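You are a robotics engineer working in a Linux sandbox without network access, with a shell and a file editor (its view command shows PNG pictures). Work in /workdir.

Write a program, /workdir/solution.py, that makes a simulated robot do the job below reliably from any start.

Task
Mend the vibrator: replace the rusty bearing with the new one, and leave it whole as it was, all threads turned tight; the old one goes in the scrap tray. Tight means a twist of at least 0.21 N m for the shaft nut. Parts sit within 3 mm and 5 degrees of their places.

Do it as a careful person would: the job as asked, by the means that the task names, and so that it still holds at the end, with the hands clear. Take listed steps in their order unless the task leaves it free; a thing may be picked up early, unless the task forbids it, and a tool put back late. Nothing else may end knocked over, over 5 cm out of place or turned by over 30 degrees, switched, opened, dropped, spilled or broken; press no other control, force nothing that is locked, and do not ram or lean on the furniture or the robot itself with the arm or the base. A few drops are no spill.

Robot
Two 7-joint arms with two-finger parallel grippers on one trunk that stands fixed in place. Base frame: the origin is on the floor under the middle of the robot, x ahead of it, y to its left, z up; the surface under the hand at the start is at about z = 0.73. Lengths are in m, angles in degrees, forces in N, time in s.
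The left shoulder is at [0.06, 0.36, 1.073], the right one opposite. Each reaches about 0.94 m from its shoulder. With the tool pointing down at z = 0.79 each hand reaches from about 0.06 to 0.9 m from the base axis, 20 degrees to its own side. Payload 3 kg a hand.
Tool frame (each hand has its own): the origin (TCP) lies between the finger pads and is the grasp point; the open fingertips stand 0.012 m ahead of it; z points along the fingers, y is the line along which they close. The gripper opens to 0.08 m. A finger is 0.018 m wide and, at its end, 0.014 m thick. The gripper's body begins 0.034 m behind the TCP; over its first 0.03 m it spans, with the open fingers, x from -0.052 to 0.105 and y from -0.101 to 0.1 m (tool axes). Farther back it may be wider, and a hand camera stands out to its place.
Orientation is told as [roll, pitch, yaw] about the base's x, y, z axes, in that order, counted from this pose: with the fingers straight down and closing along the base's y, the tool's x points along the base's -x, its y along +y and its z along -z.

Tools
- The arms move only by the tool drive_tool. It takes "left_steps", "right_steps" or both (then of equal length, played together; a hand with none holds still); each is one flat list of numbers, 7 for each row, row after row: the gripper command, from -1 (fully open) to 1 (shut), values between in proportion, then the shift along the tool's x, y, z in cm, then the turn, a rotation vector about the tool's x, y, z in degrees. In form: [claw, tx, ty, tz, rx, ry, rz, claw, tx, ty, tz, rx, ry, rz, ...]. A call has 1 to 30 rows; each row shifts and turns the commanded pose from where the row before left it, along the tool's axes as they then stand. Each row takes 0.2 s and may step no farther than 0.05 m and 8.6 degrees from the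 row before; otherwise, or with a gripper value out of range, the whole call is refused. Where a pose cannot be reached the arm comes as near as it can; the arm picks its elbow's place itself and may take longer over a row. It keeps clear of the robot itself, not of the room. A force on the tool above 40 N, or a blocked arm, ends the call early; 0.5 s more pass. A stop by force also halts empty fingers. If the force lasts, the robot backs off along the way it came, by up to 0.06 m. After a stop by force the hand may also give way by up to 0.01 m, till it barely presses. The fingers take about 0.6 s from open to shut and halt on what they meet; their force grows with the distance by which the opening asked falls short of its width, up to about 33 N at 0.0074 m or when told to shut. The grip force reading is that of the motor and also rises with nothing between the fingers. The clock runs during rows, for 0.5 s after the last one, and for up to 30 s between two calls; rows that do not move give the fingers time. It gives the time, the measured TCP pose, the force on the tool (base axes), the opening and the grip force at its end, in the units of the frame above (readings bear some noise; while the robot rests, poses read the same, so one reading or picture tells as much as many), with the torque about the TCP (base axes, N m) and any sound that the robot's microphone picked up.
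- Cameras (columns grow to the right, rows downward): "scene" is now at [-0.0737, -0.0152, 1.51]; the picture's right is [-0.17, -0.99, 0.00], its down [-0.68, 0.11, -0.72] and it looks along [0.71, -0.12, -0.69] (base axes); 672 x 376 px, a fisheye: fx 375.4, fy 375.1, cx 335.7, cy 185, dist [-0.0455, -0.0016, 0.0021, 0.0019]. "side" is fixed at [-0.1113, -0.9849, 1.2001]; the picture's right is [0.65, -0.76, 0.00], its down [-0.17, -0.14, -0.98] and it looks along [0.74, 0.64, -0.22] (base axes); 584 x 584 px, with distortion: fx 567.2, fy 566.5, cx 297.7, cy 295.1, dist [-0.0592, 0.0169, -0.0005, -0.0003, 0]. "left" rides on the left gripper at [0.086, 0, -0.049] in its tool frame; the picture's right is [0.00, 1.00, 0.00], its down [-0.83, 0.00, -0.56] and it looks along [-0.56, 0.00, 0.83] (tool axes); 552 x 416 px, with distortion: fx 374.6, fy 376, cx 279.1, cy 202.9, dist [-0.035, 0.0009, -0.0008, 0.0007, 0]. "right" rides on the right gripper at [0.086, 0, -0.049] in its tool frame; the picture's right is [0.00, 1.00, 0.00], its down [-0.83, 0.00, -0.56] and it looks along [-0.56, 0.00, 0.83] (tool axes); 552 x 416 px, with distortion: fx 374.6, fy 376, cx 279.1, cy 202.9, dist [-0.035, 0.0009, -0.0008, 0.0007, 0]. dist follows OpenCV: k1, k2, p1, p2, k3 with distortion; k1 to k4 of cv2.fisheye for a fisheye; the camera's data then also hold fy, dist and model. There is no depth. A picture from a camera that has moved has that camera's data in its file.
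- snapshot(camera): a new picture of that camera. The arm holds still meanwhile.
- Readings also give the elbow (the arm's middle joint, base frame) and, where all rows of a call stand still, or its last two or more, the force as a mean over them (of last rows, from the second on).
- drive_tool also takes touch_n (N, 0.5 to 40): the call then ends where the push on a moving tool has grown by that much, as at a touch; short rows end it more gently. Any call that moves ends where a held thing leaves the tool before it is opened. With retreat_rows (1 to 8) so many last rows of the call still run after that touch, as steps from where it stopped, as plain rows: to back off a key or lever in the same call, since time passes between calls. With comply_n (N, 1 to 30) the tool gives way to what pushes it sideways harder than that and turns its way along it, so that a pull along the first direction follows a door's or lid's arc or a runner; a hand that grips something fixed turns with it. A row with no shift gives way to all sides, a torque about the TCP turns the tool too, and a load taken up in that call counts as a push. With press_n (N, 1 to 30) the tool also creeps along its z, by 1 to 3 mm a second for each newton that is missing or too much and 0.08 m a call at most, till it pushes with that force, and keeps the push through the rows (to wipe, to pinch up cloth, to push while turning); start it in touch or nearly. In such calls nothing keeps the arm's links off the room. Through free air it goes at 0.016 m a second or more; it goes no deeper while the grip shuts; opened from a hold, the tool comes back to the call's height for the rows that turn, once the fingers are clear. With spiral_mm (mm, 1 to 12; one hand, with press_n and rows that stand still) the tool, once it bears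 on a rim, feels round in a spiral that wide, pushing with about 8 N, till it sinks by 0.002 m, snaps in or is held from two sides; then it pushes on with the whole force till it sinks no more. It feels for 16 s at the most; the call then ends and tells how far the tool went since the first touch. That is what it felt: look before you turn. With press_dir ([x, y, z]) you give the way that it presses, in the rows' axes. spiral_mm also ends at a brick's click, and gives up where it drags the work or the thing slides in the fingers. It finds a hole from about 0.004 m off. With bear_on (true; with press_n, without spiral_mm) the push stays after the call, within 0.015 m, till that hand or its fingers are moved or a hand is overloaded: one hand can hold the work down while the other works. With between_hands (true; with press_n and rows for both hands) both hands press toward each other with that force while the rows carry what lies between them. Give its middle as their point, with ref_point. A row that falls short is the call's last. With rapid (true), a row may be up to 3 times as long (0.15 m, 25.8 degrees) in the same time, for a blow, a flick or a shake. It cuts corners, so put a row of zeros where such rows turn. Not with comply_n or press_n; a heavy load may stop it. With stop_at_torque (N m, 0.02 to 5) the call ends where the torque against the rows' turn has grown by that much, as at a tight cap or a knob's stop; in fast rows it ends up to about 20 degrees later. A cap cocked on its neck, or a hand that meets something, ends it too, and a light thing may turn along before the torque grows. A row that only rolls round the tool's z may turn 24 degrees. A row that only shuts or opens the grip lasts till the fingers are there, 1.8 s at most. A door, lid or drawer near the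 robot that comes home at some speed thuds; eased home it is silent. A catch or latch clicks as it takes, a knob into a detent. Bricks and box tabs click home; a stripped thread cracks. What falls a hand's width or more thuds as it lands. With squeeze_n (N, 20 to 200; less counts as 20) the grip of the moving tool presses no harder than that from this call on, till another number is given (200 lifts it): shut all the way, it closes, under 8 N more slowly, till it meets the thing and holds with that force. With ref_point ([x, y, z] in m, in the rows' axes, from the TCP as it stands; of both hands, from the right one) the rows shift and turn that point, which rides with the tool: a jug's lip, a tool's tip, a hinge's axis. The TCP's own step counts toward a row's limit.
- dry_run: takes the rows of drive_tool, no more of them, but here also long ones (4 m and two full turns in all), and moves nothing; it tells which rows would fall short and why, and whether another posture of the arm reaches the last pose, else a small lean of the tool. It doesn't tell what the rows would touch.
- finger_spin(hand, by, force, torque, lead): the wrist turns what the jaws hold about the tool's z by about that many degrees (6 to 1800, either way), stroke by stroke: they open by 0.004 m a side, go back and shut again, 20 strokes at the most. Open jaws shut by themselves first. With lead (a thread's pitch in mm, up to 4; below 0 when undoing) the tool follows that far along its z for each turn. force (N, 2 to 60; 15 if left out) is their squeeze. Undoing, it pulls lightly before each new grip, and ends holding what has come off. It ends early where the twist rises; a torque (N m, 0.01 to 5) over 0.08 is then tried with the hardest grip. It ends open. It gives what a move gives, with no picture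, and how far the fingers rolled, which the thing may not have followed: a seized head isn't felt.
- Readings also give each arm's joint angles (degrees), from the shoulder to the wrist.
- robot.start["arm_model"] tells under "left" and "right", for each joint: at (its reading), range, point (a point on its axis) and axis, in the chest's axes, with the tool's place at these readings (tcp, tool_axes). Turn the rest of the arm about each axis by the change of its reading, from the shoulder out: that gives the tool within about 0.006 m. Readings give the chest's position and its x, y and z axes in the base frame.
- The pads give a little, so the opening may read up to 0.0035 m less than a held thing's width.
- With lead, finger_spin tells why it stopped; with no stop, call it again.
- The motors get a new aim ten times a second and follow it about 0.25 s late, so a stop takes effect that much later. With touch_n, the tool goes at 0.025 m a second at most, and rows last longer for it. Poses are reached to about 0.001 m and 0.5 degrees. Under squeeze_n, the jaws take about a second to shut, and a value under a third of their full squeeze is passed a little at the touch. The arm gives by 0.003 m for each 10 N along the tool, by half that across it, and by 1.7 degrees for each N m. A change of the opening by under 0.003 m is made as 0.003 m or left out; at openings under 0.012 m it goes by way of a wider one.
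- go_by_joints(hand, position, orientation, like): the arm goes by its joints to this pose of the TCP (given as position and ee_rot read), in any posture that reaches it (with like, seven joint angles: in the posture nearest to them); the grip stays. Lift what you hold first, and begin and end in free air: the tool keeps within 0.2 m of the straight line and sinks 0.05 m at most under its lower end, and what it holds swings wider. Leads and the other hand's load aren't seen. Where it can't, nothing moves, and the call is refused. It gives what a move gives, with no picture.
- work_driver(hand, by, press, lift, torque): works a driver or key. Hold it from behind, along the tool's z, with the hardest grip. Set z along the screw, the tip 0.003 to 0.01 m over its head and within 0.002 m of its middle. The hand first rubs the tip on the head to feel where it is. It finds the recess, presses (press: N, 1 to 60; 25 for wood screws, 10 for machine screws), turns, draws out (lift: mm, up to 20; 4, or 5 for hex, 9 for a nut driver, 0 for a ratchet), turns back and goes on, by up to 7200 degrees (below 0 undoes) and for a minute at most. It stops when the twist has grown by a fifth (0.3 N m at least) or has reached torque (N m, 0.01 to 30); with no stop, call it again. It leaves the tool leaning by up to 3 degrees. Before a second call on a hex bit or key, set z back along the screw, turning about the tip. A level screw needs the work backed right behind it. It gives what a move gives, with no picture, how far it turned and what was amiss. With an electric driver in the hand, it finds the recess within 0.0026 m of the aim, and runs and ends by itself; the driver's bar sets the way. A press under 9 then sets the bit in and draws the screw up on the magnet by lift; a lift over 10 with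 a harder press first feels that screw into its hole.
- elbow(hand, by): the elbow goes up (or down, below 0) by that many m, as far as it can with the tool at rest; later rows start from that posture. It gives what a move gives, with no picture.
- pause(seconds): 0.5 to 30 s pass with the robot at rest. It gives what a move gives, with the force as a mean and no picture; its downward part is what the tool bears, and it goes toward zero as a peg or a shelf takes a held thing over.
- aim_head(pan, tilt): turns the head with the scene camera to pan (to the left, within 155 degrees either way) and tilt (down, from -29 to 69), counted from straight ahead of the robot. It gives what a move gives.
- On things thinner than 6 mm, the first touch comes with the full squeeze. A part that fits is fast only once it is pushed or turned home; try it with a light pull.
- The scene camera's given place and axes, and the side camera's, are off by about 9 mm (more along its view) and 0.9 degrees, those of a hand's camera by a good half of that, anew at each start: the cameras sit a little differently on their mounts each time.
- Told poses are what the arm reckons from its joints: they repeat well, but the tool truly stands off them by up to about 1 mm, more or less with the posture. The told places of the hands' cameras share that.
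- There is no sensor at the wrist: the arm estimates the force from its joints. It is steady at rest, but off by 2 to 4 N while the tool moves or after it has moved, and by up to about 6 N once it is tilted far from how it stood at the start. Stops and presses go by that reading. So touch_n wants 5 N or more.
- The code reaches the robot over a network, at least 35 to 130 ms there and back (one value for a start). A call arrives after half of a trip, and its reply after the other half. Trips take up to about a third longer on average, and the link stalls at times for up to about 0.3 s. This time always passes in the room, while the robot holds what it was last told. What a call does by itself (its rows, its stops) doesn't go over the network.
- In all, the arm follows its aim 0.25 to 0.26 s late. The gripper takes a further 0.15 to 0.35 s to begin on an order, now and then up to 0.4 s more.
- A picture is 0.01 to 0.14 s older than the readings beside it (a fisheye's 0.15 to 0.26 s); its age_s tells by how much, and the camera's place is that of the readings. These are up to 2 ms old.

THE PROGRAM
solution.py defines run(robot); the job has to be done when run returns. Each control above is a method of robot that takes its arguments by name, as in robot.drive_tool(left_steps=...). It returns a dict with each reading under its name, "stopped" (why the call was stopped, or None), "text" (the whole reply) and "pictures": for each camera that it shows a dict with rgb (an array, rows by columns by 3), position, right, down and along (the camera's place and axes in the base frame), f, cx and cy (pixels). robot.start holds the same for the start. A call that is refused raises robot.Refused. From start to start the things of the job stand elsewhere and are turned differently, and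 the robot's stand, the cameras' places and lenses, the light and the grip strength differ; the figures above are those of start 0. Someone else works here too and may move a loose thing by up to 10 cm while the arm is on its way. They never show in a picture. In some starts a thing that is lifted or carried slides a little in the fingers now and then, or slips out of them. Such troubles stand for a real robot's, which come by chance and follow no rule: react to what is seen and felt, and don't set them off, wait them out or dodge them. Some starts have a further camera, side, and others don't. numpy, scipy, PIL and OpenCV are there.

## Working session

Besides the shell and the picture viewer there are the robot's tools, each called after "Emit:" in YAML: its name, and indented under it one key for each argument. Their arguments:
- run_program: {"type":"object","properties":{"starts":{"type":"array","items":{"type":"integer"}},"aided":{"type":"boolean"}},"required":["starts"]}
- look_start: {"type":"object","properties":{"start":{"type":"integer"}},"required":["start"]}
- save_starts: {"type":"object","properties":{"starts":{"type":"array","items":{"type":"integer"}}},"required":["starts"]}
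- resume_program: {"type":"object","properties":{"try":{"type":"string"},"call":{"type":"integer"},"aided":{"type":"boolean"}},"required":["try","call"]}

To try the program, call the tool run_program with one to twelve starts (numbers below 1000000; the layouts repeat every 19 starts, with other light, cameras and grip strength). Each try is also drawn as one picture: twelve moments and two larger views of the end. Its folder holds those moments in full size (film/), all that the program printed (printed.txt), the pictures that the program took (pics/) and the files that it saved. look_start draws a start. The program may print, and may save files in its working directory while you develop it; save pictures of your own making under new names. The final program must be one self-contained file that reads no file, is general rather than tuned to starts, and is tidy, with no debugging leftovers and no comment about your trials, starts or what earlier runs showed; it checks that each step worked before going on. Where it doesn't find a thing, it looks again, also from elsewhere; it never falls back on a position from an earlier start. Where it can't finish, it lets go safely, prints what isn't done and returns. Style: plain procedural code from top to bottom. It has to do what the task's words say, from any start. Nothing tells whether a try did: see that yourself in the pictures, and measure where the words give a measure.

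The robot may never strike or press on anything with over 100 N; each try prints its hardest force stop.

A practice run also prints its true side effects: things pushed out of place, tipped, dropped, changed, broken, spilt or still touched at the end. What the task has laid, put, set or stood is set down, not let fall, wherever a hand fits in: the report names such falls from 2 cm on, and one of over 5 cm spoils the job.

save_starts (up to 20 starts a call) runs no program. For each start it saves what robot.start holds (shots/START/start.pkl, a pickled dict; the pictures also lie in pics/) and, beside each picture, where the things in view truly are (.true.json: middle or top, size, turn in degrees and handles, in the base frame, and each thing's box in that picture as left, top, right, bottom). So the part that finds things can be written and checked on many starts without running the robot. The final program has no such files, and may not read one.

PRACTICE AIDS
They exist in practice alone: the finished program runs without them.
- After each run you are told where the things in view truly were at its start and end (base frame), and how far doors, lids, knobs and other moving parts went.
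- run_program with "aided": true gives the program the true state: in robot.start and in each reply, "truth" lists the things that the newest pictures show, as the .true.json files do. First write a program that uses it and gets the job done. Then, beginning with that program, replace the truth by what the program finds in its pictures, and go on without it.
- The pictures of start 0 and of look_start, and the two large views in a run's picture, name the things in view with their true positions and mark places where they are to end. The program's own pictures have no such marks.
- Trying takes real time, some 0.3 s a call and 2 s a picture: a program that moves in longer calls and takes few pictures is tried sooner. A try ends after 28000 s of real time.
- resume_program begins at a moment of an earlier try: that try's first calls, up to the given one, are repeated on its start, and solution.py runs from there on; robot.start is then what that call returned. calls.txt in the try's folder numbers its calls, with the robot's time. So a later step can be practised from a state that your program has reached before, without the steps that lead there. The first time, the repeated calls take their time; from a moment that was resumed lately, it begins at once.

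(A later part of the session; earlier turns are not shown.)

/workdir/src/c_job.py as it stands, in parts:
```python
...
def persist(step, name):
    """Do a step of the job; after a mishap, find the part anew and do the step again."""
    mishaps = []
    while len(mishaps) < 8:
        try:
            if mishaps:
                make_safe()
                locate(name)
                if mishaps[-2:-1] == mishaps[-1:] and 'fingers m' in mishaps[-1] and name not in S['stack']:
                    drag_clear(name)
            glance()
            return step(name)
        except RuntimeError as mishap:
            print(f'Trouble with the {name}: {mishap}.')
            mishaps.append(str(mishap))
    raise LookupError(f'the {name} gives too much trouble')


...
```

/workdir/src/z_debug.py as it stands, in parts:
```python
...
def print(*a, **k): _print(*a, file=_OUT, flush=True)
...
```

```bash
cd /workdir && grep -h "^Trouble.*left the tool" runs/0[123][0-9]_*/trace.txt | sed 's/Trouble with the //; s/:.*//' | sort | uniq -c; ls -d runs/0[123][0-9]_* | wc -l; grep -l "^Trouble with the cover.*left the tool" runs/*/trace.txt; grep -v "settle\|look<search\|travel<search" runs/031_start173/trace.txt | sed -n '28,110p' | cut -c1-220
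```

```text
      2 cover
      7 lower weight
      5 new bearing
      5 nut
      9 old bearing
      5 spacer
      4 upper weight
95
runs/021_start11/trace.txt
runs/024_start129/trace.txt
#21 [37] follow<follow<travel<lift_off r n=8  p [0.7789, -0.0992, 0.9412] e [0.0, 0.0, 1.6] F [-0.9, -0.8, 0.0] Mz 0.16 o 0.0501 g 0.1 
#24 [41] follow<follow<move<feel r n=8 {'touch_n': 8} p [0.7803, -0.0999, 0.9166] e [0.1, 0.0, 1.6] F [-0.6, -0.8, 1.2] Mz 0.16 o 0.0501 g 0.0 
#25 [41] look<lift_off<take_off<persist PIC right
      find cover [780.0, -100.0, 810.3] yaw 1.6 tilt 0.0 q 0.76 [] 
#26 [42] jaws<close_on<lift_off<take_off r n=2  p [0.7803, -0.1001, 0.9167] e [0.0, 0.0, 1.6] F [-0.8, -1.0, 0.8] Mz 0.16 o 0.025 g 45.0 
#27 [45] follow<follow<move<lift_off r n=10 {'touch_n': 40} p [0.7803, -0.1, 0.9321] e [0.0, 0.0, 1.6] F [-1.3, -0.1, -1.3] Mz 0.1 o 0.025 g 45.0  heard: pop
#28 [49] follow<follow<move<feel r n=16 {'touch_n': 12} p [0.7802, -0.1003, 1.0041] e [0.0, 0.0, 1.6] F [-1.9, -1.3, -2.0] Mz 0.37 o 0.025 g 45.3 
== set_down ['cover']
#29 [52] follow<travel<set_down<take_off r n=9  p [0.7337, -0.2449, 0.8704] e [0.1, -0.1, 1.6] F [-0.4, -1.1, 0.9] Mz 0.4 o 0.0501 g 0.1  heard: thud
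#30 [53] jaws<follow<travel<set_down r n=2  p [0.7335, -0.2448, 0.8703] e [0.1, -0.1, 1.6] F [-0.6, -1.2, 1.1] Mz 0.41 o 0.0 g 31.9 
DROP cover r=0.114 h=0.114 [ 0.745 -0.208  0.844]
Trouble with the cover: induced.
== make_safe []
#31 [55] jaws<let_go<make_safe<persist r n=2  p [0.7335, -0.2448, 0.8703] e [0.1, -0.1, 1.6] F [-0.6, -1.2, 1.1] Mz 0.41 o 0.0497 g 0.1 
#32 [58] follow<follow<move<feel r n=13 {'touch_n': 20} p [0.7339, -0.245, 0.9291] e [0.1, -0.1, 1.6] F [-0.4, -0.4, 0.5] Mz 0.1 o 0.0497 g 0.1 
== locate ['cover']
== search ['cover', 0.17]
        T half-moon weight [0.768, -0.1, 0.855] -90.0 0
        T half-moon weight [0.768, -0.1, 0.867] -90.0 0
        T weight cover [0.811, -0.428, 0.784] 142.0 150
        T rusty bearing [0.78, -0.1, 0.827] -90.0 0
      find cover [744.9, -392.1, 781.7] yaw -31.7 tilt 90.8 q 0.16 | [814.5, -358.3, 826.6] yaw -117.3 tilt 149.0 q 0.14 [0.14, 0.1, 0.09, 0.08] NONE
== search ['cover', 0.17]
      find cover [783.8, -343.8, 788.2] yaw -88.2 tilt 86.9 q 0.13 | [783.7, -353.2, 780.9] yaw -91.7 tilt 88.8 q 0.13 [0.13, 0.12, 0.09, 0.09] NONE
== search ['cover', 0.06]
        T shaft nut [0.78, -0.1, 0.881] -90.0 0
      find cover [791.4, -113.3, 968.8] yaw 165.1 tilt 148.1 q 0.18 | [756.8, -105.4, 865.2] yaw -4.6 tilt 1.8 q 0.17 [0.17, 0.16, 0.15, 0.15] NONE
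== search ['cover', 0.06]
      find cover [823.6, -136.3, 927.4] yaw 30.6 tilt 145.1 q 0.24 | [773.7, -105.5, 845.8] yaw 1.8 tilt 2.4 q 0.23 [0.23, 0.19, 0.18, 0.18] NONE
== search ['cover', 0.17]
        T spacer collar [0.78, -0.1, 0.843] -90.0 0
      find cover [1015.3, -255.4, 732.6] yaw 2.3 tilt 5.3 q 0.34 | [1024.9, -304.3, 734.9] yaw 1.8 tilt 7.0 q 0.33 [0.33, 0.33, 0.31, 0.31] NONE
== search ['cover', 0.17]
      find cover [814.1, -455.9, 832.6] yaw 91.7 tilt 150.6 q 0.80 | [801.7, -459.5, 833.8] yaw 86.5 tilt 148.2 q 0.54 [0.54, 0.37, 0.35, 0.33] 
#67 [115] look<glance<glance<persist PIC scene
== take_off ['cover']
== restage ['cover']
== drag_clear ['cover']
#68 [128] follow<follow<travel<drag_clear r n=13  p [0.8131, -0.4302, 0.8877] e [0.1, -0.1, 39.8] F [0.2, -0.9, 0.7] Mz 0.08 o 0.0029 g 0.1 
#69 [130] follow<follow<move<feel r n=13 {'touch_n': 8} p [0.8138, -0.4305, 0.8706] e [0.2, -0.2, 39.8] F [0.1, -1.2, 2.4] Mz 0.32 o 0.0027 g 0.0 TOUCH row 9 
#70 [131] follow<follow<move<drag_clear r n=2 {'touch_n': 15} p [0.8138, -0.4303, 0.8703] e [0.1, -0.3, 39.9] F [0.1, -1.8, 5.9] Mz 0.28 o 0.0027 g 0.0 
#71 [135] follow<follow<move<drag_clear r n=15 {'touch_n': 25} p [0.7439, -0.43, 0.8677] e [0.1, -0.1, 39.9] F [-0.3, -0.2, 0.9] Mz 0.29 o 0.0029 g 0.0 
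#72 [136] follow<follow<move<drag_clear r n=3  p [0.7437, -0.4298, 0.9278] e [0.1, -0.1, 39.9] F [0.2, -0.6, 1.0] Mz 0.12 o 0.0029 g 0.1 
== locate ['cover']
== search ['cover', 0.17]
        T weight cover [0.803, -0.428, 0.784] 143.0 150
      find cover [796.4, -455.7, 833.1] yaw 81.1 tilt 149.8 q 0.79 | [793.9, -427.7, 735.6] yaw 2.3 tilt 14.0 q 0.28 [0.28, 0.27, 0.27, 0.26] 
== drag_clear ['cover']
#79 [158] follow<follow<travel<drag_clear r n=15  p [0.8022, -0.4291, 0.8909] e [0.0, -0.1, 39.8] F [-0.2, -0.2, 0.7] Mz 0.1 o 0.0029 g 0.1 
#80 [161] follow<follow<move<feel r n=13 {'touch_n': 8} p [0.8036, -0.4295, 0.8694] e [0.0, -0.2, 39.9] F [0.0, -0.7, 3.4] Mz 0.2 o 0.0029 g 0.0 TOUCH row 11
#81 [162] follow<follow<move<drag_clear r n=2 {'touch_n': 15} p [0.8022, -0.4297, 0.8689] e [0.0, -0.3, 39.9] F [-0.2, 0.0, 6.5] Mz 0.21 o 0.0029 g 0.0 
#82 [166] follow<follow<move<drag_clear r n=15 {'touch_n': 25} p [0.7317, -0.4294, 0.8663] e [-0.1, -0.2, 39.9] F [-0.1, 0.2, 0.4] Mz 0.14 o 0.0029 g 0.0 
#83 [167] follow<follow<move<drag_clear r n=3  p [0.7316, -0.4299, 0.9262] e [0.0, -0.1, 39.9] F [0.2, 0.0, 1.2] Mz 0.27 o 0.0029 g 0.0 
== locate ['cover']
== search ['cover', 0.17]
        T weight cover [0.793, -0.423, 0.784] 143.0 150
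      find cover [777.7, -447.3, 833.6] yaw 60.1 tilt 150.1 q 0.79 | [788.0, -448.2, 831.8] yaw 65.4 tilt 149.0 q 0.34 [0.34, 0.29, 0.27, 0.27] 
== drag_clear ['cover']
#90 [188] follow<follow<travel<drag_clear r n=14  p [0.7903, -0.4255, 0.8902] e [-0.1, -0.2, 40.2] F [-0.3, -0.6, 0.8] Mz 0.3 o 0.0029 g 0.1 
#91 [191] follow<follow<move<feel r n=13 {'touch_n': 8} p [0.7906, -0.4253, 0.8555] e [-0.1, -0.2, 40.3] F [0.0, -0.1, 1.8] Mz 0.41 o 0.0029 g 0.1 
#92 [192] follow<follow<move<drag_clear r n=2 {'touch_n': 15} p [0.7904, -0.4256, 0.8537] e [-0.1, -0.2, 40.3] F [-0.9, -0.3, 1.6] Mz 0.39 o 0.0029 g 0.0 
#93 [196] follow<follow<move<drag_clear r n=15 {'touch_n': 25} p [0.7209, -0.425, 0.854] e [-0.1, -0.2, 40.3] F [0.8, -1.1, 1.4] Mz 0.25 o 0.0029 g 0.1 
#94 [197] follow<follow<move<drag_clear r n=3  p [0.7206, -0.4252, 0.9139] e [-0.1, -0.2, 40.3] F [-0.8, -0.1, -0.3] Mz 0.36 o 0.0029 g 0.0 
== locate ['cover']
== search ['cover', 0.17]
        T weight cover [0.792, -0.422, 0.784] 143.0 150
      find cover [775.5, -445.8, 833.6] yaw 52.8 tilt 150.0 q 0.78 | [774.5, -436.8, 782.7] yaw 45.4 tilt 93.6 q 0.28 [0.28, 0.26, 0.26, 0.23] 
== drag_clear ['cover']
#101 [218] follow<follow<travel<drag_clear r n=14  p [0.79, -0.4241, 0.8905] e [0.1, 0.0, 40.1] F [-0.8, -3.5, 1.8] Mz 0.14 o 0.0029 g 0.0 
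#102 [221] follow<follow<move<feel r n=13 {'touch_n': 8} p [0.7903, -0.424, 0.8561] e [0.1, 0.0, 40.2] F [-0.8, 0.4, 2.0] Mz 0.16 o 0.0029 g 0.0 
#103 [222] follow<follow<move<drag_clear r n=2 {'touch_n': 15} p [0.7902, -0.4242, 0.8543] e [0.1, 0.0, 40.2] F [-0.3, 0.1, 1.3] Mz 0.19 o 0.0029 g 0.0 
#104 [226] follow<follow<move<drag_clear r n=16 {'touch_n': 25} p [0.7196, -0.4244, 0.8539] e [0.1, 0.0, 40.2] F [-0.2, -0.5, 1.4] Mz 0.15 o 0.0029 g 0.0 
#105 [227] follow<follow<move<drag_clear r n=3  p [0.7193, -0.4247, 0.9141] e [0.1, 0.0, 40.2] F [-2.5, 0.3, -0.3] Mz 0.02 o 0.0029 g 0.0 
== locate ['cover']
== search ['cover', 0.17]
        T weight cover [0.787, -0.418, 0.784] 143.0 150
      find cover [765.7, -437.0, 833.6] yaw 41.9 tilt 150.2 q 0.84 | [758.1, -404.6, 832.4] yaw -3.9 tilt 151.0 q 0.29 [0.29, 0.25, 0.25, 0.25] 
== drag_clear ['cover']
#112 [248] follow<follow<travel<drag_clear r n=14  p [0.7838, -0.4197, 0.891] e [0.0, -0.2, 40.4] F [-1.5, -0.6, 0.9] Mz 0.34 o 0.0029 g 0.0 
#113 [252] follow<follow<move<feel r n=13 {'touch_n': 8} p [0.7838, -0.4199, 0.856] e [0.0, -0.2, 40.4] F [-0.5, -0.3, 2.2] Mz 0.22 o 0.0029 g 0.1 
#114 [253] follow<follow<move<drag_clear r n=2 {'touch_n': 15} p [0.7841, -0.4197, 0.8539] e [0.0, -0.2, 40.4] F [-1.1, -0.1, 1.5] Mz 0.23 o 0.0029 g 0.0 
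#115 [256] follow<follow<move<drag_clear r n=16 {'touch_n': 25} p [0.7141, -0.4198, 0.8542] e [0.0, -0.2, 40.4] F [0.3, -1.5, 0.7] Mz 0.3 o 0.0029 g 0.0 
#116 [258] follow<follow<move<drag_clear r n=3  p [0.7138, -0.421, 0.914] e [0.0, -0.2, 40.4] F [-0.9, 0.0, 0.9] Mz 0.01 o 0.0029 g 0.1 
```

View /workdir/runs/031_start173/film.png

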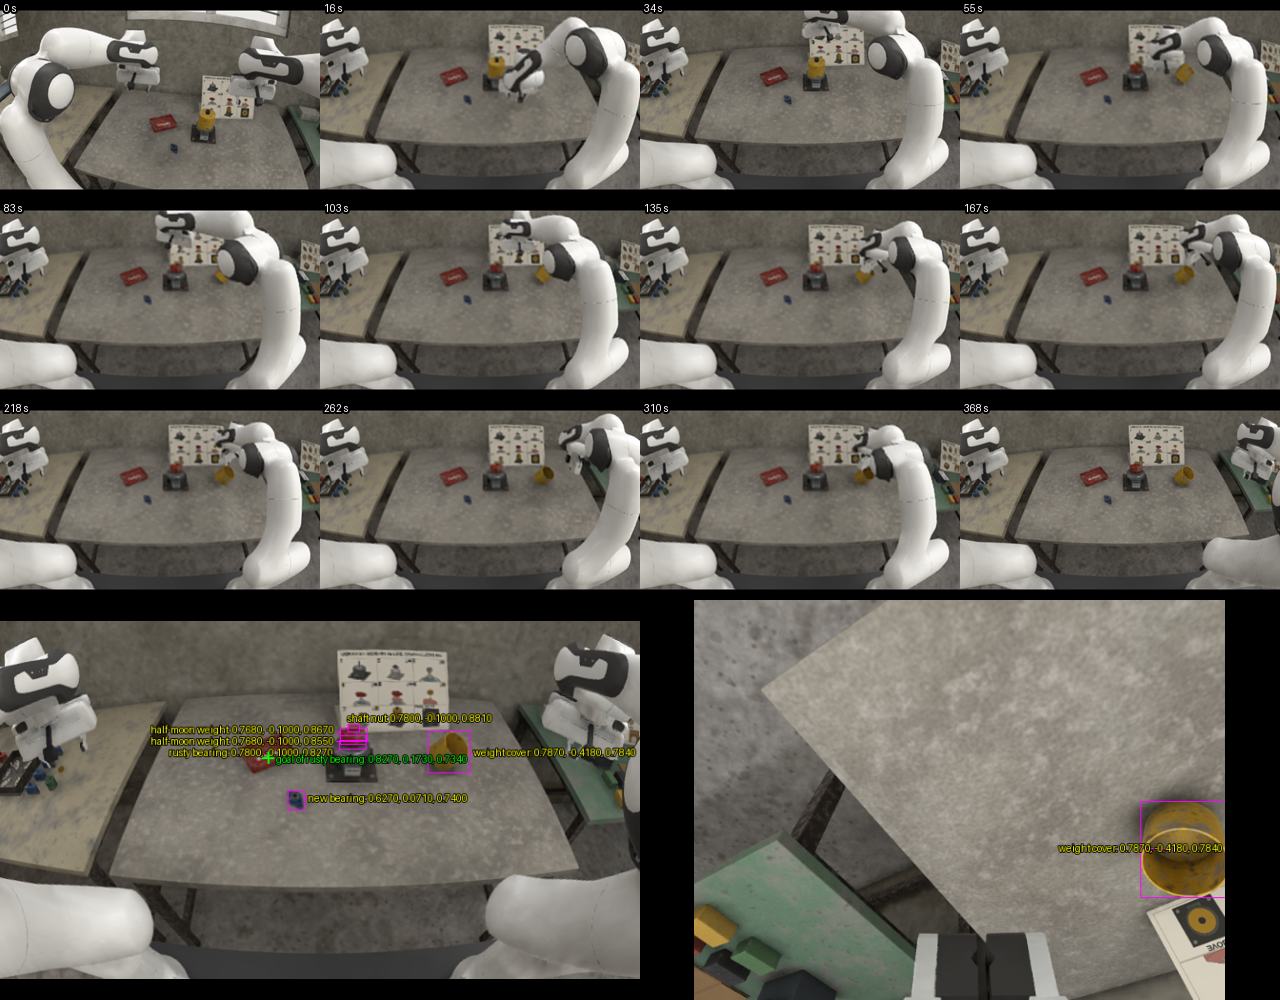

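```bash
cd /workdir && grep -v "settle\|look<search\|travel<search\|park<\|look<" runs/031_start175/trace.txt | awk '/DROP new bearing r=0.019/{f=1} f' | cut -c1-175 | head -120
```

```text
DROP new bearing r=0.019 h=0.171 [0.662 0.005 0.901]
Trouble with the new bearing: induced.
== make_safe []
#266 [500] jaws<let_go<make_safe<persist r n=2  p [0.6819, 0.0006, 0.9253] e [1.2, 41.6, 126.2] F [2.4, -0.7, 1.9] Mz -0.04 o 0.0644 g 0.0 
#267 [503] follow<follow<move<feel r n=13 {'touch_n': 20} p [0.682, 0.0011, 0.9833] e [1.2, 41.6, 126.2] F [1.4, -2.1, 1.9] Mz -0.12 o 0.0644 g 0.0 
== locate ['new bearing']
== search ['new bearing', 0.06]
      find new bearing  [] NONE
== search ['new bearing', 0.06]
      find new bearing  [] NONE
== search ['new bearing', 0.17]
      find new bearing [512.9, 36.9, 750.2] yaw -45.0 tilt 177.6 q 0.20 | [513.0, 30.6, 724.1] yaw 60.7 tilt 11.8 q 0.19 [0.19, 0.18, 0.18, 0.16] NONE
== search ['new bearing', 0.17]
#286 [542] follow<follow<travel<park r n=21  p [0.4238, -0.5593, 1.1149] e [-0.3, 0.7, -28.9] F [-0.5, -0.3, -0.7] Mz -0.21 o 0.0644 g 0.1 
      find new bearing  [] NONE
== search ['new bearing', 0.17]
#293 [558] follow<follow<travel<park l n=21  p [0.4195, 0.5606, 1.1127] e [-0.1, 0.2, 28.9] F [1.6, -2.4, 0.8] Mz -0.05 o 0.0639 g 0.1 
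      find new bearing  [] NONE
== search ['new bearing', 0.17]
      find new bearing [496.8, 20.9, 749.2] yaw 156.2 tilt 179.0 q 0.72 | [496.8, 21.1, 741.2] yaw 24.4 tilt 1.2 q 0.39 [0.39, 0.3, 0.26, 0.24] 
      find nut [419.6, -159.1, 729.3] yaw -143.0 tilt 0.0 q 0.00 [] NONE
      find nut [419.6, -159.1, 729.3] yaw -143.0 tilt 0.0 q 0.00 [] NONE
      find nut [419.6, -159.1, 729.3] yaw -143.0 tilt 0.0 q 0.00 [] NONE
      find upper weight [540.4, -160.3, 728.9] yaw -178.8 tilt 0.0 q 0.79 [0.47, 0.45, 0.39] 
      find lower weight [359.4, -60.0, 728.9] yaw 179.4 tilt 0.0 q 0.00 [] NONE
      find lower weight [359.4, -60.0, 728.9] yaw 179.4 tilt 0.0 q 0.00 [] NONE
      find lower weight [359.4, -60.0, 728.9] yaw 179.4 tilt 0.0 q 0.00 [] NONE
      find spacer [460.7, -1.3, 730.1] yaw -0.1 tilt 0.0 q 0.52 [0.32, 0.3] 
== put_on ['new bearing']
== restage ['new bearing']
== pick_up ['new bearing', 'left', np.float64(-155.17906035600524), 35]
#305 [591] follow<follow<travel<park r n=24  p [0.4239, -0.5607, 1.1153] e [-0.3, 0.3, -29.1] F [0.0, -0.4, -1.2] Mz -0.17 o 0.0644 g 0.1 
#306 [598] follow<follow<travel<pick_up l n=30  p [0.497, 0.0218, 0.838] e [-0.1, 35.1, -155.1] F [-1.5, -0.7, 0.1] Mz 0.02 o 0.0639 g 0.1 
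#307 [598] follow<follow<travel<pick_up l n=2  p [0.4971, 0.0214, 0.8064] e [-0.1, 35.1, -155.0] F [-1.7, -1.0, -0.6] Mz -0.12 o 0.0639 g 0.1 
      find new bearing [496.4, 20.3, 749.2] yaw 155.7 tilt 179.0 q 0.76 [0.29, 0.15, 0.13, 0.1] 
#311 [603] follow<follow<move<feel l n=9 {'touch_n': 8} p [0.4963, 0.0206, 0.7464] e [-0.1, 35.0, -155.5] F [0.5, 0.6, -0.2] Mz -0.13 o 0.0639 g 0.0 
#312 [605] jaws<close_on<pick_up<restage l n=2  p [0.4963, 0.0205, 0.7461] e [0.0, 35.0, -155.8] F [-0.1, -0.4, 0.4] Mz -0.14 o 0.0412 g 44.3 
== set_down ['new bearing']
#313 [609] follow<follow<travel<set_down l n=17  p [0.3572, 0.0596, 0.7875] e [0.3, -36.8, -155.6] F [2.9, -1.4, -3.0] Mz -0.18 o 0.0412 g 44.0 
        T new bearing [0.352, 0.057, 0.785] -155.0 108
      held new bearing [360.6, 61.1, 788.7] yaw 24.3 tilt 108.0  change [-0.0, 0.1, -0.8] yaw -0.1 tilt 0.9
#315 [613] follow<follow<move<feel l n=18 {'touch_n': 7} p [0.3584, 0.0592, 0.7694] e [0.2, -36.7, -155.5] F [1.5, -0.1, -2.2] Mz -0.08 o 0.0412 g 44.3 TOUCH row 12
#316 [614] jaws<let_go<lower_onto<set_down l n=2  p [0.3573, 0.0591, 0.7695] e [0.0, -37.1, -155.4] F [1.5, 0.9, 0.0] Mz -0.06 o 0.0642 g 0.1 
#317 [615] follow<follow<move<lower_onto l n=3  p [0.3569, 0.0598, 0.8296] e [0.0, -37.0, -155.4] F [0.6, 0.1, -1.9] Mz -0.06 o 0.0642 g 0.1 
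== locate ['new bearing']
== search ['new bearing', 0.17]
        T new bearing [0.303, 0.038, 0.74] -168.0 180
      find new bearing [303.0, 38.4, 749.4] yaw 154.8 tilt 179.5 q 0.74 | [288.0, 39.8, 753.5] yaw -25.0 tilt 106.5 q 0.38 [0.38, 0.32, 0.31, 0.3] 
      find nut [419.6, -159.1, 729.3] yaw -143.0 tilt 0.0 q 0.00 [] NONE
      find nut [419.1, -159.1, 729.1] yaw -142.8 tilt 0.0 q 0.87 [] 
      find lower weight [359.1, -60.3, 728.9] yaw 179.5 tilt 0.0 q 0.86 [0.36, 0.23] 
      find spacer [461.0, -2.5, 730.7] yaw 0.0 tilt 0.0 q 0.81 [] 
== pick_up ['new bearing', 'right', np.float64(172.1652892912373), -20]
#327 [655] follow<follow<travel<park l n=22  p [0.4209, 0.5594, 1.1128] e [0.0, 0.2, 29.1] F [-0.4, -1.5, -1.7] Mz -0.1 o 0.0642 g 0.0 
#328 [661] follow<follow<travel<pick_up r n=30  p [0.3046, 0.0384, 0.839] e [0.2, -20.4, 172.2] F [0.8, -0.1, -1.5] Mz 0.01 o 0.0644 g 0.1 
#329 [662] follow<follow<travel<pick_up r n=2  p [0.3047, 0.0377, 0.8071] e [0.2, -20.3, 172.1] F [-0.4, -0.6, -1.4] Mz 0.07 o 0.0644 g 0.1 
      find new bearing [302.2, 38.0, 749.1] yaw 154.7 tilt 179.5 q 0.70 [0.2, 0.15, 0.13, 0.12] 
#333 [667] follow<follow<move<feel r n=9 {'touch_n': 8} p [0.302, 0.0377, 0.7457] e [0.2, -20.3, 172.1] F [0.2, 0.2, 0.1] Mz 0.11 o 0.0644 g 0.0 
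#334 [669] jaws<close_on<pick_up<restage r n=2  p [0.302, 0.0377, 0.7458] e [0.2, -20.3, 172.1] F [0.3, 0.0, -0.2] Mz 0.1 o 0.0414 g 43.5 
== set_down ['new bearing']
#335 [673] follow<follow<travel<set_down r n=16  p [0.4437, 0.1187, 0.7854] e [0.7, 71.8, 172.6] F [5.2, -2.0, -0.1] Mz 0.13 o 0.0414 g 43.8 
        T new bearing [0.449, 0.119, 0.787] -92.0 88
      held new bearing [444.5, 119.5, 779.9] yaw 148.0 tilt 81.5  change [-5.2, -2.5, 3.8] yaw 1.6 tilt 8.6
#337 [675] follow<follow<travel<set_down r n=3  p [0.4402, 0.1185, 0.7911] e [0.8, 71.7, 172.6] F [5.9, -1.1, 1.0] Mz -0.21 o 0.0414 g 44.1 
        T new bearing [0.446, 0.118, 0.792] -92.0 88
      held new bearing [441.0, 119.4, 785.8] yaw 147.9 tilt 81.6  change [0.2, -0.0, -0.0] yaw 0.0 tilt 0.1
#339 [679] follow<follow<move<feel r n=18 {'touch_n': 7} p [0.4402, 0.119, 0.7669] e [0.8, 71.7, 172.6] F [6.4, -1.3, 2.8] Mz 0.12 o 0.0414 g 44.2 TOUCH row 16
#340 [680] jaws<let_go<lower_onto<set_down r n=2  p [0.4403, 0.1189, 0.7669] e [0.7, 71.7, 172.5] F [6.7, -1.6, 2.8] Mz 0.08 o 0.0644 g 0.1 
#341 [682] follow<follow<move<lower_onto r n=3  p [0.4401, 0.119, 0.8268] e [0.8, 71.6, 172.7] F [5.9, -1.9, 1.3] Mz -0.19 o 0.0644 g 0.1 
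== locate ['new bearing']
== search ['new bearing', 0.17]
      find new bearing [469.7, 151.5, 749.6] yaw -53.5 tilt 179.2 q 0.75 | [469.9, 151.4, 741.4] yaw 54.4 tilt 1.3 q 0.39 [0.39, 0.35, 0.32, 0.31] 
      find lower weight [359.8, -61.9, 728.2] yaw 179.4 tilt 0.0 q 0.80 [0.42, 0.35, 0.31] 
      find spacer [460.5, -1.8, 730.2] yaw 0.1 tilt 0.0 q 0.65 [] 
== pick_up ['new bearing', 'left', np.float64(34.729963586307534), -20]
#352 [718] follow<follow<travel<pick_up l n=18  p [0.4699, 0.1501, 0.8059] e [0.1, -19.6, 34.7] F [-0.6, -1.7, -1.5] Mz -0.08 o 0.0642 g 0.0 
      find new bearing [469.6, 151.4, 750.0] yaw -53.4 tilt 179.2 q 0.72 [0.16, 0.14, 0.13, 0.12] 
#357 [724] follow<follow<move<feel l n=9 {'touch_n': 8} p [0.4694, 0.1517, 0.7463] e [0.1, -19.6, 34.7] F [-0.4, -0.5, -1.7] Mz 0.04 o 0.0642 g 0.0 
#358 [726] jaws<close_on<pick_up<restage l n=2  p [0.4694, 0.1517, 0.7463] e [0.0, -19.6, 34.7] F [-0.7, -0.4, -1.9] Mz 0.05 o 0.0414 g 44.0 
== set_down ['new bearing']
#359 [731] follow<follow<travel<set_down l n=19  p [0.3571, 0.0579, 0.7871] e [0.1, 72.3, 35.0] F [3.6, 1.1, -4.9] Mz -0.03 o 0.0414 g 44.0 
        T new bearing [0.352, 0.054, 0.787] -50.0 88
      held new bearing [354.4, 56.2, 778.4] yaw 9.2 tilt 77.9  change [-8.5, -2.6, 6.5] yaw 3.8 tilt 14.0
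#361 [733] follow<follow<travel<set_down l n=3  p [0.363, 0.0616, 0.7955] e [0.1, 72.3, 35.0] F [2.9, -0.9, -2.9] Mz -0.21 o 0.0414 g 44.4 
        T new bearing [0.358, 0.058, 0.795] -50.0 88
      held new bearing [360.1, 60.3, 786.6] yaw 9.1 tilt 77.9  change [-0.3, 0.4, -0.0] yaw -0.1 tilt 0.1
#363 [737] follow<follow<move<feel l n=17 {'touch_n': 7} p [0.3626, 0.0608, 0.7681] e [0.2, 72.3, 35.1] F [2.0, 0.1, 0.0] Mz -0.12 o 0.0414 g 44.2 TOUCH row 16
#364 [738] jaws<let_go<lower_onto<set_down l n=2  p [0.363, 0.0619, 0.7683] e [0.2, 72.3, 35.0] F [3.5, 0.7, -1.0] Mz -0.1 o 0.0644 g 0.1 
#365 [739] follow<follow<move<lower_onto l n=3  p [0.3632, 0.0619, 0.8286] e [0.2, 72.2, 35.1] F [3.4, 0.2, -0.9] Mz -0.26 o 0.0644 g 0.0 
== locate ['new bearing']
== search ['new bearing', 0.17]
      find new bearing [352.5, 18.3, 749.8] yaw 172.2 tilt 179.9 q 0.75 | [353.1, 17.6, 746.6] yaw -145.6 tilt 101.8 q 0.34 [0.34, 0.31, 0.3, 0.28] 
      find nut [419.1, -159.1, 729.1] yaw -142.8 tilt 0.0 q 0.00 [] NONE
      find nut [419.1, -159.7, 729.2] yaw -143.2 tilt 0.0 q 0.85 [] 
      find upper weight [540.4, -160.3, 728.9] yaw -178.8 tilt 0.0 q 0.00 [] NONE
      find upper weight [540.4, -160.3, 728.9] yaw -178.8 tilt 0.0 q 0.00 [] NONE
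      find upper weight [540.4, -160.3, 728.9] yaw -178.8 tilt 0.0 q 0.00 [] NONE
      find lower weight [358.9, -62.3, 728.9] yaw 178.1 tilt 0.0 q 0.84 [0.34, 0.23] 
      find spacer [460.9, -2.6, 730.6] yaw 0.0 tilt 0.0 q 0.82 [] 
== pick_up ['new bearing', 'right', np.float64(90.55737989113831), 0]
#375 [781] follow<follow<travel<pick_up r n=24  p [0.351, 0.0177, 0.8033] e [0.0, 0.2, 90.8] F [1.1, 0.6, 0.2] Mz -0.05 o 0.0644 g 0.0 
      find new bearing [352.4, 18.8, 748.9] yaw 172.2 tilt 179.9 q 0.67 [0.16, 0.13, 0.12, 0.06] 
#379 [786] follow<follow<move<feel r n=9 {'touch_n': 8} p [0.3522, 0.0192, 0.743] e [0.0, 0.2, 90.8] F [1.4, 0.1, -2.2] Mz -0.02 o 0.0644 g 0.0 
#380 [788] jaws<close_on<pick_up<restage r n=2  p [0.3522, 0.0191, 0.743] e [0.1, 0.1, 90.8] F [0.7, 0.0, -2.1] Mz -0.01 o 0.0419 g 43.7 
== set_down ['new bearing']
#381 [794] follow<follow<travel<set_down r n=28  p [0.4434, 0.1157, 0.7842] e [0.6, 70.9, 136.2] F [6.1, -2.6, 0.4] Mz -0.24 o 0.0419 g 44.0 
        T new bearing [0.446, 0.114, 0.784] -92.0 109
        T half-moon weight [0.348, -0.062, 0.736] -92.0 0
      held new bearing [439.6, 119.7, 786.4] yaw 155.8 tilt 109.1 UNCLEAR change [0.0, 0.0, 0.0] yaw 0.0 tilt 0.0
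#383 [798] follow<follow<move<feel r n=28 {'touch_n': 7} p [0.4434, 0.116, 0.7652] e [0.6, 70.9, 136.2] F [6.1, -1.9, 3.5] Mz -0.08 o 0.0419 g 43.7 TOUCH row 12
#384 [799] jaws<let_go<lower_onto<set_down r n=2  p [0.4434, 0.116, 0.7652] e [0.6, 70.9, 136.1] F [5.9, -1.8, 3.6] Mz -0.07 o 0.0637 g 0.0 
#385 [800] follow<follow<move<lower_onto r n=3  p [0.4435, 0.1169, 0.8253] e [0.6, 70.8, 136.2] F [5.9, -1.9, 2.2] Mz -0.35 o 0.0637 g 0.0 
== locate ['new bearing']
== search ['new bearing', 0.17]
        T new bearing [0.484, 0.075, 0.74] -60.0 180
      find new bearing [483.6, 74.4, 749.8] yaw 170.5 tilt 178.7 q 0.79 | [479.4, 71.8, 747.4] yaw -54.2 tilt 134.2 q 0.39 [0.39, 0.38, 0.38, 0.37] 
      find nut [420.1, -160.7, 728.5] yaw -142.6 tilt 0.0 q 0.82 [0.41] 
      find upper weight [504.3, -154.4, 730.2] yaw 5.5 tilt 0.0 q 0.33 [0.25, 0.0] NONE
      find upper weight [540.4, -160.3, 728.9] yaw -178.8 tilt 0.0 q 0.00 [] NONE
      find upper weight [540.4, -160.3, 728.9] yaw -178.8 tilt 0.0 q 0.00 [] NONE
```

```bash
cd /workdir && grep -v "settle\|look<search\|travel<search\|park<\|look<" runs/031_start188/trace.txt | awk '/DONE put_on new bearing/{f=1} f' | cut -c1-190 | head -75
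```

```text
DONE put_on new bearing
== put_on ['spacer']
== pick_up ['spacer', 'left', -125, 42]
#321 [629] follow<follow<travel<pick_up l n=15  p [0.4198, -0.0356, 0.8066] e [-0.1, 42.3, -125.1] F [-0.6, -1.1, 0.3] Mz 0.14 o 0.0515 g 0.1 
      find spacer [420.4, -37.0, 729.8] yaw 0.1 tilt 0.0 q 0.73 [] 
#325 [634] follow<follow<move<feel l n=9 {'touch_n': 8} p [0.4206, -0.0371, 0.7476] e [-0.1, 42.3, -125.1] F [-1.9, 0.1, 0.4] Mz 0.02 o 0.0515 g 0.0 
#326 [635] jaws<close_on<pick_up<put_on l n=2  p [0.4205, -0.0366, 0.7477] e [0.0, 42.3, -125.1] F [-1.5, 0.2, 0.7] Mz -0.02 o 0.0252 g 40.9 
#327 [639] follow<follow<travel<thread_on l n=18  p [0.6318, 0.0646, 0.8758] e [0.3, 42.4, -124.9] F [-0.2, -0.9, 1.7] Mz 0.11 o 0.0 g 31.8 stopped in row 14 (left hand): the held thing left
Trouble with the spacer: stopped in row 14 (left hand): the held thing left the tool.
== make_safe []
#328 [641] jaws<let_go<make_safe<persist l n=2  p [0.6319, 0.0644, 0.8761] e [0.4, 42.5, -124.8] F [-0.5, -1.0, 1.0] Mz 0.12 o 0.0515 g 0.0 
#329 [644] follow<follow<move<feel l n=14 {'touch_n': 20} p [0.6316, 0.0643, 0.9357] e [0.3, 42.5, -124.8] F [-0.8, -2.0, -0.7] Mz 0.1 o 0.0515 g 0.1 
== locate ['spacer']
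== search ['spacer', 0.06]
        T spacer collar [0.606, 0.06, 0.751] 8.0 90
      find spacer [681.5, 101.4, 835.6] yaw -1.7 tilt 15.7 q 0.52 | [675.3, 103.7, 848.9] yaw -0.9 tilt 7.6 q 0.38 [0.38, 0.32, 0.3, 0.24] 
      find upper weight [459.8, 79.8, 728.0] yaw 179.5 tilt 0.0 q 0.75 [0.45, 0.39, 0.28] 
      find lower weight [662.0, 321.0, 728.9] yaw -179.6 tilt 0.0 q 0.00 [] NONE
      find lower weight [661.2, 321.5, 730.1] yaw -179.4 tilt 0.0 q 0.60 [0.24, 0.18, 0.16] 
== put_on ['spacer']
== restage ['spacer']
== pick_up ['spacer', 'left', np.float64(187.78139799034253), 47]
#337 [669] follow<follow<travel<pick_up l n=30  p [0.6483, 0.1122, 0.9256] e [-0.3, 44.0, -159.7] F [-3.2, -1.8, 0.0] Mz 0.11 o 0.0515 g 0.2 
#338 [671] follow<follow<travel<pick_up l n=4  p [0.6803, 0.1003, 0.9131] e [0.0, 47.1, -172.4] F [-3.2, -0.9, 0.8] Mz 0.13 o 0.0515 g 0.0 
      find spacer [680.1, 101.3, 829.3] yaw -0.9 tilt 0.0 q 0.47 [] NONE
Trouble with the spacer: the spacer is no longer where it was.
== make_safe []
#340 [674] follow<follow<move<feel l n=13 {'touch_n': 20} p [0.6798, 0.1007, 0.9725] e [0.1, 47.1, -172.3] F [-2.3, -2.2, -0.1] Mz 0.2 o 0.0515 g 0.1 
== locate ['spacer']
== search ['spacer', 0.06]
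      find spacer [683.3, 98.2, 829.7] yaw -2.4 tilt 13.3 q 0.56 | [676.9, 101.1, 841.1] yaw -1.3 tilt 10.0 q 0.42 [0.42, 0.38, 0.32, 0.26] TAKEN [680.0, 101.5, 834.3] yaw 1.7 tilt 13.7
      find upper weight [459.3, 79.3, 727.9] yaw 179.6 tilt 0.0 q 0.75 [0.46, 0.39, 0.32] 
      find lower weight [661.2, 321.5, 730.1] yaw -179.4 tilt 0.0 q 0.00 [] NONE
      find lower weight [660.7, 321.4, 729.9] yaw -179.4 tilt 0.0 q 0.62 [0.2, 0.18, 0.17] 
== put_on ['spacer']
== take_off ['spacer']
#349 [701] follow<follow<travel<lift_off l n=28  p [0.6794, 0.1009, 0.9152] e [0.1, 41.8, -123.3] F [-1.0, -0.3, -0.5] Mz 0.08 o 0.0515 g 0.0 
#353 [708] follow<follow<move<feel l n=18 {'touch_n': 8} p [0.6807, 0.1023, 0.8526] e [0.1, 41.8, -123.3] F [-1.4, 0.7, -0.4] Mz 0.08 o 0.0515 g 0.1 
      find spacer [682.3, 98.7, 832.9] yaw -0.3 tilt 0.0 q 0.38 [0.18] 
#357 [712] jaws<close_on<lift_off<take_off l n=2  p [0.6812, 0.0997, 0.85] e [-0.3, 41.9, -125.5] F [-3.9, 2.8, 0.9] Mz 0.13 o 0.0382 g 41.1 
Trouble with the spacer: the fingers missed the spacer.
== make_safe []
#358 [714] jaws<make_safe<persist<persist l n=2  p [0.6811, 0.0997, 0.85] e [-0.2, 41.9, -125.5] F [0.1, 0.3, 0.0] Mz 0.18 o 0.0583 g 0.0 
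#359 [717] follow<follow<move<feel l n=13 {'touch_n': 20} p [0.6823, 0.0985, 0.9099] e [-0.2, 41.9, -125.5] F [-0.4, -2.1, 0.6] Mz 0.12 o 0.0583 g 0.0 
== locate ['spacer']
== search ['spacer', 0.06]
        T new bearing [0.68, 0.1, 0.827] -90.0 0
      find spacer [680.3, 102.0, 837.4] yaw -1.7 tilt 13.0 q 0.49 | [675.6, 103.9, 849.5] yaw 1.5 tilt 6.3 q 0.34 [0.34, 0.31, 0.28, 0.27] 
      find upper weight [459.0, 78.6, 727.8] yaw 179.7 tilt 0.0 q 0.75 [0.46, 0.34, 0.33] 
      find lower weight [660.7, 321.4, 729.9] yaw -179.4 tilt 0.0 q 0.00 [] NONE
      find lower weight [661.1, 321.7, 729.8] yaw -179.4 tilt 0.0 q 0.60 [0.23, 0.18, 0.17] 
== take_off ['spacer']
#367 [743] follow<follow<travel<lift_off l n=28  p [0.6802, 0.1013, 0.9157] e [0.0, 42.3, -126.8] F [-2.6, -1.5, -0.3] Mz 0.03 o 0.0511 g 0.1 
#371 [750] follow<follow<move<feel l n=17 {'touch_n': 8} p [0.6803, 0.1016, 0.855] e [0.0, 42.2, -126.8] F [-1.0, -2.6, -1.4] Mz 0.24 o 0.0511 g 0.0 
      find spacer [681.5, 102.1, 837.2] yaw -0.9 tilt 0.0 q 0.34 [] NONE
Trouble with the spacer: the spacer is not to be seen on the motor.
== make_safe []
#373 [754] follow<follow<move<feel l n=14 {'touch_n': 20} p [0.6803, 0.1018, 0.9149] e [0.0, 42.2, -126.7] F [-2.2, -1.1, 0.8] Mz -0.09 o 0.0511 g 0.0 
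== locate ['spacer']
== search ['spacer', 0.06]
      find spacer [680.7, 101.6, 834.8] yaw -2.1 tilt 14.2 q 0.48 | [679.1, 100.9, 846.7] yaw 4.9 tilt 27.9 q 0.41 [0.41, 0.31, 0.29, 0.24] 
      find upper weight [459.0, 79.0, 727.6] yaw 179.7 tilt 0.0 q 0.75 [0.47, 0.35] 
      find lower weight [661.1, 321.7, 729.8] yaw -179.4 tilt 0.0 q 0.00 [] NONE
      find lower weight [661.0, 321.2, 729.9] yaw -179.7 tilt 0.0 q 0.62 [0.24, 0.18, 0.17] 
== take_off ['spacer']
#381 [780] follow<follow<travel<lift_off l n=28  p [0.6805, 0.1009, 0.9164] e [0.0, 42.0, -127.2] F [-2.3, -0.7, 0.3] Mz 0.14 o 0.0511 g 0.1 
#385 [787] follow<follow<move<feel l n=17 {'touch_n': 8} p [0.6812, 0.1016, 0.8517] e [0.0, 42.0, -127.2] F [-3.4, 0.1, -0.3] Mz -0.01 o 0.0511 g 0.1 
      find spacer [683.3, 103.2, 839.9] yaw 0.2 tilt 0.0 q 0.44 [0.35] 
#389 [791] jaws<close_on<lift_off<take_off l n=2  p [0.6826, 0.1036, 0.8571] e [0.0, 42.0, -124.8] F [-5.2, 0.7, 0.5] Mz 0.0 o 0.0151 g 41.0 
Trouble with the spacer: the fingers missed the spacer.
== make_safe []
#390 [793] jaws<make_safe<persist<persist l n=2  p [0.6836, 0.1039, 0.8567] e [0.0, 42.0, -124.8] F [-1.6, -0.6, -0.5] Mz 0.0 o 0.0353 g 0.1 
#391 [796] follow<follow<move<feel l n=13 {'touch_n': 20} p [0.6835, 0.1038, 0.9167] e [0.0, 42.0, -124.8] F [-1.3, -1.2, -0.4] Mz 0.1 o 0.0353 g 0.0 
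== locate ['spacer']
== search ['spacer', 0.06]
```

```bash
cd /workdir && grep -v "settle\|look<search\|travel<search\|park<\|look<\|find [ul]" runs/031_start188/trace.txt | tail -32 | cut -c1-190; ls runs/031_start188/pics | tail -5; grep -h -A7 "^== search" runs/0[123][0-9]_*/trace.txt >/dev/null; python - <<'EOF'
import glob,re,collections
Q=collections.defaultdict(list)
for f in glob.glob('/workdir/runs/0[23][0-9]_*/trace.txt'):
    cur=None
    for l in open(f):
        m=re.match(r"== search \['(.*?)'",l)
        if m: cur=m[1]
        m=re.match(r"\s+find (.*?) \[.*? q (\S+)",l)
        if m and m[1]==cur:
            if 'NONE' not in l and 'TAKEN' not in l: Q[cur].append(float(m[2]))
            cur=None
for k,v in Q.items(): print(k,sorted(v))
EOF
```

```text
== search ['spacer', 0.06]
      find spacer [680.6, 101.2, 835.5] yaw 2.2 tilt 9.9 q 0.50 | [675.5, 103.9, 849.3] yaw -1.9 tilt 9.1 q 0.38 [0.38, 0.33, 0.27, 0.26] 
== take_off ['spacer']
#421 [886] follow<follow<travel<lift_off l n=28  p [0.6797, 0.1007, 0.9162] e [-0.2, 42.0, -122.8] F [-2.0, -1.0, 0.1] Mz 0.16 o 0.0511 g 0.0 
#425 [893] follow<follow<move<feel l n=17 {'touch_n': 8} p [0.681, 0.1014, 0.8535] e [-0.2, 41.9, -122.8] F [-3.1, -1.1, -0.9] Mz -0.01 o 0.0511 g 0.0 
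      find spacer [682.8, 98.7, 832.9] yaw -0.3 tilt 0.0 q 0.37 [0.18] 
#428 [896] jaws<close_on<lift_off<take_off l n=2  p [0.6819, 0.1031, 0.8535] e [-0.5, 42.2, -120.6] F [-10.1, 9.6, 7.7] Mz -0.15 o 0.0155 g 40.7 
Trouble with the spacer: the fingers missed the spacer.
== make_safe []
#429 [898] jaws<make_safe<persist<persist l n=2  p [0.6819, 0.1031, 0.8534] e [-0.4, 42.2, -120.6] F [-1.2, -0.6, -1.2] Mz -0.05 o 0.0356 g 0.1 
#430 [902] follow<follow<move<feel l n=14 {'touch_n': 20} p [0.6834, 0.0988, 0.9139] e [-0.1, 41.8, -120.4] F [-2.6, -1.2, -0.9] Mz -0.22 o 0.0356 g 0.0 
== locate ['spacer']
== search ['spacer', 0.06]
      find spacer [679.0, 98.5, 834.8] yaw -0.5 tilt 9.6 q 0.51 | [654.6, 89.1, 874.8] yaw 19.3 tilt 95.2 q 0.32 [0.32, 0.32, 0.24, 0.23] 
== take_off ['spacer']
#438 [927] follow<follow<travel<lift_off l n=29  p [0.6791, 0.0978, 0.9163] e [0.2, 42.0, -125.4] F [-2.8, -1.1, 0.0] Mz -0.05 o 0.0508 g 0.1 
#442 [934] follow<follow<move<feel l n=17 {'touch_n': 8} p [0.6787, 0.0987, 0.8517] e [0.2, 42.0, -125.3] F [-1.0, -1.1, -1.1] Mz 0.28 o 0.0508 g 0.1 
      find spacer [682.7, 99.3, 832.6] yaw -0.6 tilt 0.0 q 0.35 [] 
#446 [938] jaws<close_on<lift_off<take_off l n=2  p [0.6818, 0.1004, 0.8497] e [0.1, 42.0, -125.4] F [-5.4, 2.8, 1.5] Mz 0.12 o 0.0382 g 41.2 
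Trouble with the spacer: the fingers missed the spacer.
== make_safe []
#447 [940] jaws<make_safe<persist<persist l n=2  p [0.6817, 0.1004, 0.8497] e [0.1, 42.0, -125.4] F [-1.3, 0.0, 0.3] Mz 0.2 o 0.0583 g 0.0 
#448 [943] follow<follow<move<feel l n=13 {'touch_n': 20} p [0.6823, 0.0998, 0.9092] e [0.1, 42.0, -125.4] F [-2.9, -0.6, -1.2] Mz -0.19 o 0.0583 g 0.1 
== locate ['spacer']
== search ['spacer', 0.06]
        T new bearing [0.68, 0.1, 0.827] -91.0 0
      find spacer [680.7, 101.6, 834.4] yaw -0.9 tilt 15.4 q 0.49 | [677.7, 101.7, 842.0] yaw -3.2 tilt 15.0 q 0.40 [0.4, 0.31, 0.28, 0.28] 
== drag_clear ['spacer']
Giving up: no hand can get at the spacer. Not done: put on (spacer), put on (lower weight), put on (upper weight), true up (upper weight), put on (nut), true up (nut), put on (cover).
== make_safe []
#455 [966] follow<follow<travel<park l n=21  p [0.4191, 0.5593, 1.1127] e [0.2, 0.2, 29.0] F [0.4, 1.0, -0.2] Mz -0.1 o 0.0583 g 0.0 
END 966.4 calls 455 pics 139 cpu 132
490_left.png
492_left.json
492_left.png
494_left.json
494_left.png
old bearing [0.64, 0.67, 0.72, 0.73, 0.74, 0.76, 0.76, 0.76, 0.77, 0.77, 0.77, 0.78, 0.78, 0.79, 0.79, 0.79, 0.8, 0.8, 0.81, 0.81, 0.81, 0.82, 0.82, 0.83, 0.84, 0.84, 0.85]
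cover [0.65, 0.66, 0.67, 0.68, 0.69, 0.7, 0.7, 0.7, 0.71, 0.72, 0.73, 0.73, 0.75, 0.76, 0.76, 0.77, 0.77, 0.77, 0.78, 0.78, 0.78, 0.78, 0.79, 0.79, 0.79, 0.79, 0.8, 0.8, 0.81, 0.82, 0.82, 0.82, 0.82, 0.83, 0.83, 0.83, 0.83, 0.83, 0.84]
nut [0.62, 0.63, 0.64, 0.66, 0.74, 0.75, 0.75, 0.77, 0.78, 0.78, 0.79, 0.79, 0.8, 0.8, 0.81, 0.81, 0.81, 0.81, 0.82, 0.82, 0.83, 0.83, 0.83, 0.84, 0.84, 0.84, 0.84, 0.84, 0.85, 0.85, 0.85, 0.86, 0.86]
upper weight [0.67, 0.76, 0.79, 0.8, 0.8, 0.81, 0.81, 0.81, 0.82, 0.82, 0.83, 0.84, 0.84, 0.84, 0.84, 0.86, 0.87, 0.87, 0.89]
lower weight [0.76, 0.77, 0.77, 0.78, 0.79, 0.79, 0.8, 0.81, 0.82, 0.82, 0.82, 0.82, 0.83, 0.87]
spacer [0.47, 0.48, 0.49, 0.49, 0.5, 0.51, 0.51, 0.52, 0.68, 0.77, 0.78, 0.79, 0.8, 0.81, 0.81, 0.81, 0.82, 0.82]
new bearing [0.7, 0.71, 0.72, 0.72, 0.73, 0.73, 0.73, 0.74, 0.74, 0.75, 0.75, 0.75, 0.75, 0.75, 0.75, 0.76, 0.76, 0.76, 0.76, 0.77, 0.77, 0.78, 0.79, 0.79, 0.79, 0.8, 0.8, 0.81, 0.81, 0.82, 0.83, 0.84, 0.85]
tray [0.61, 0.61]
```

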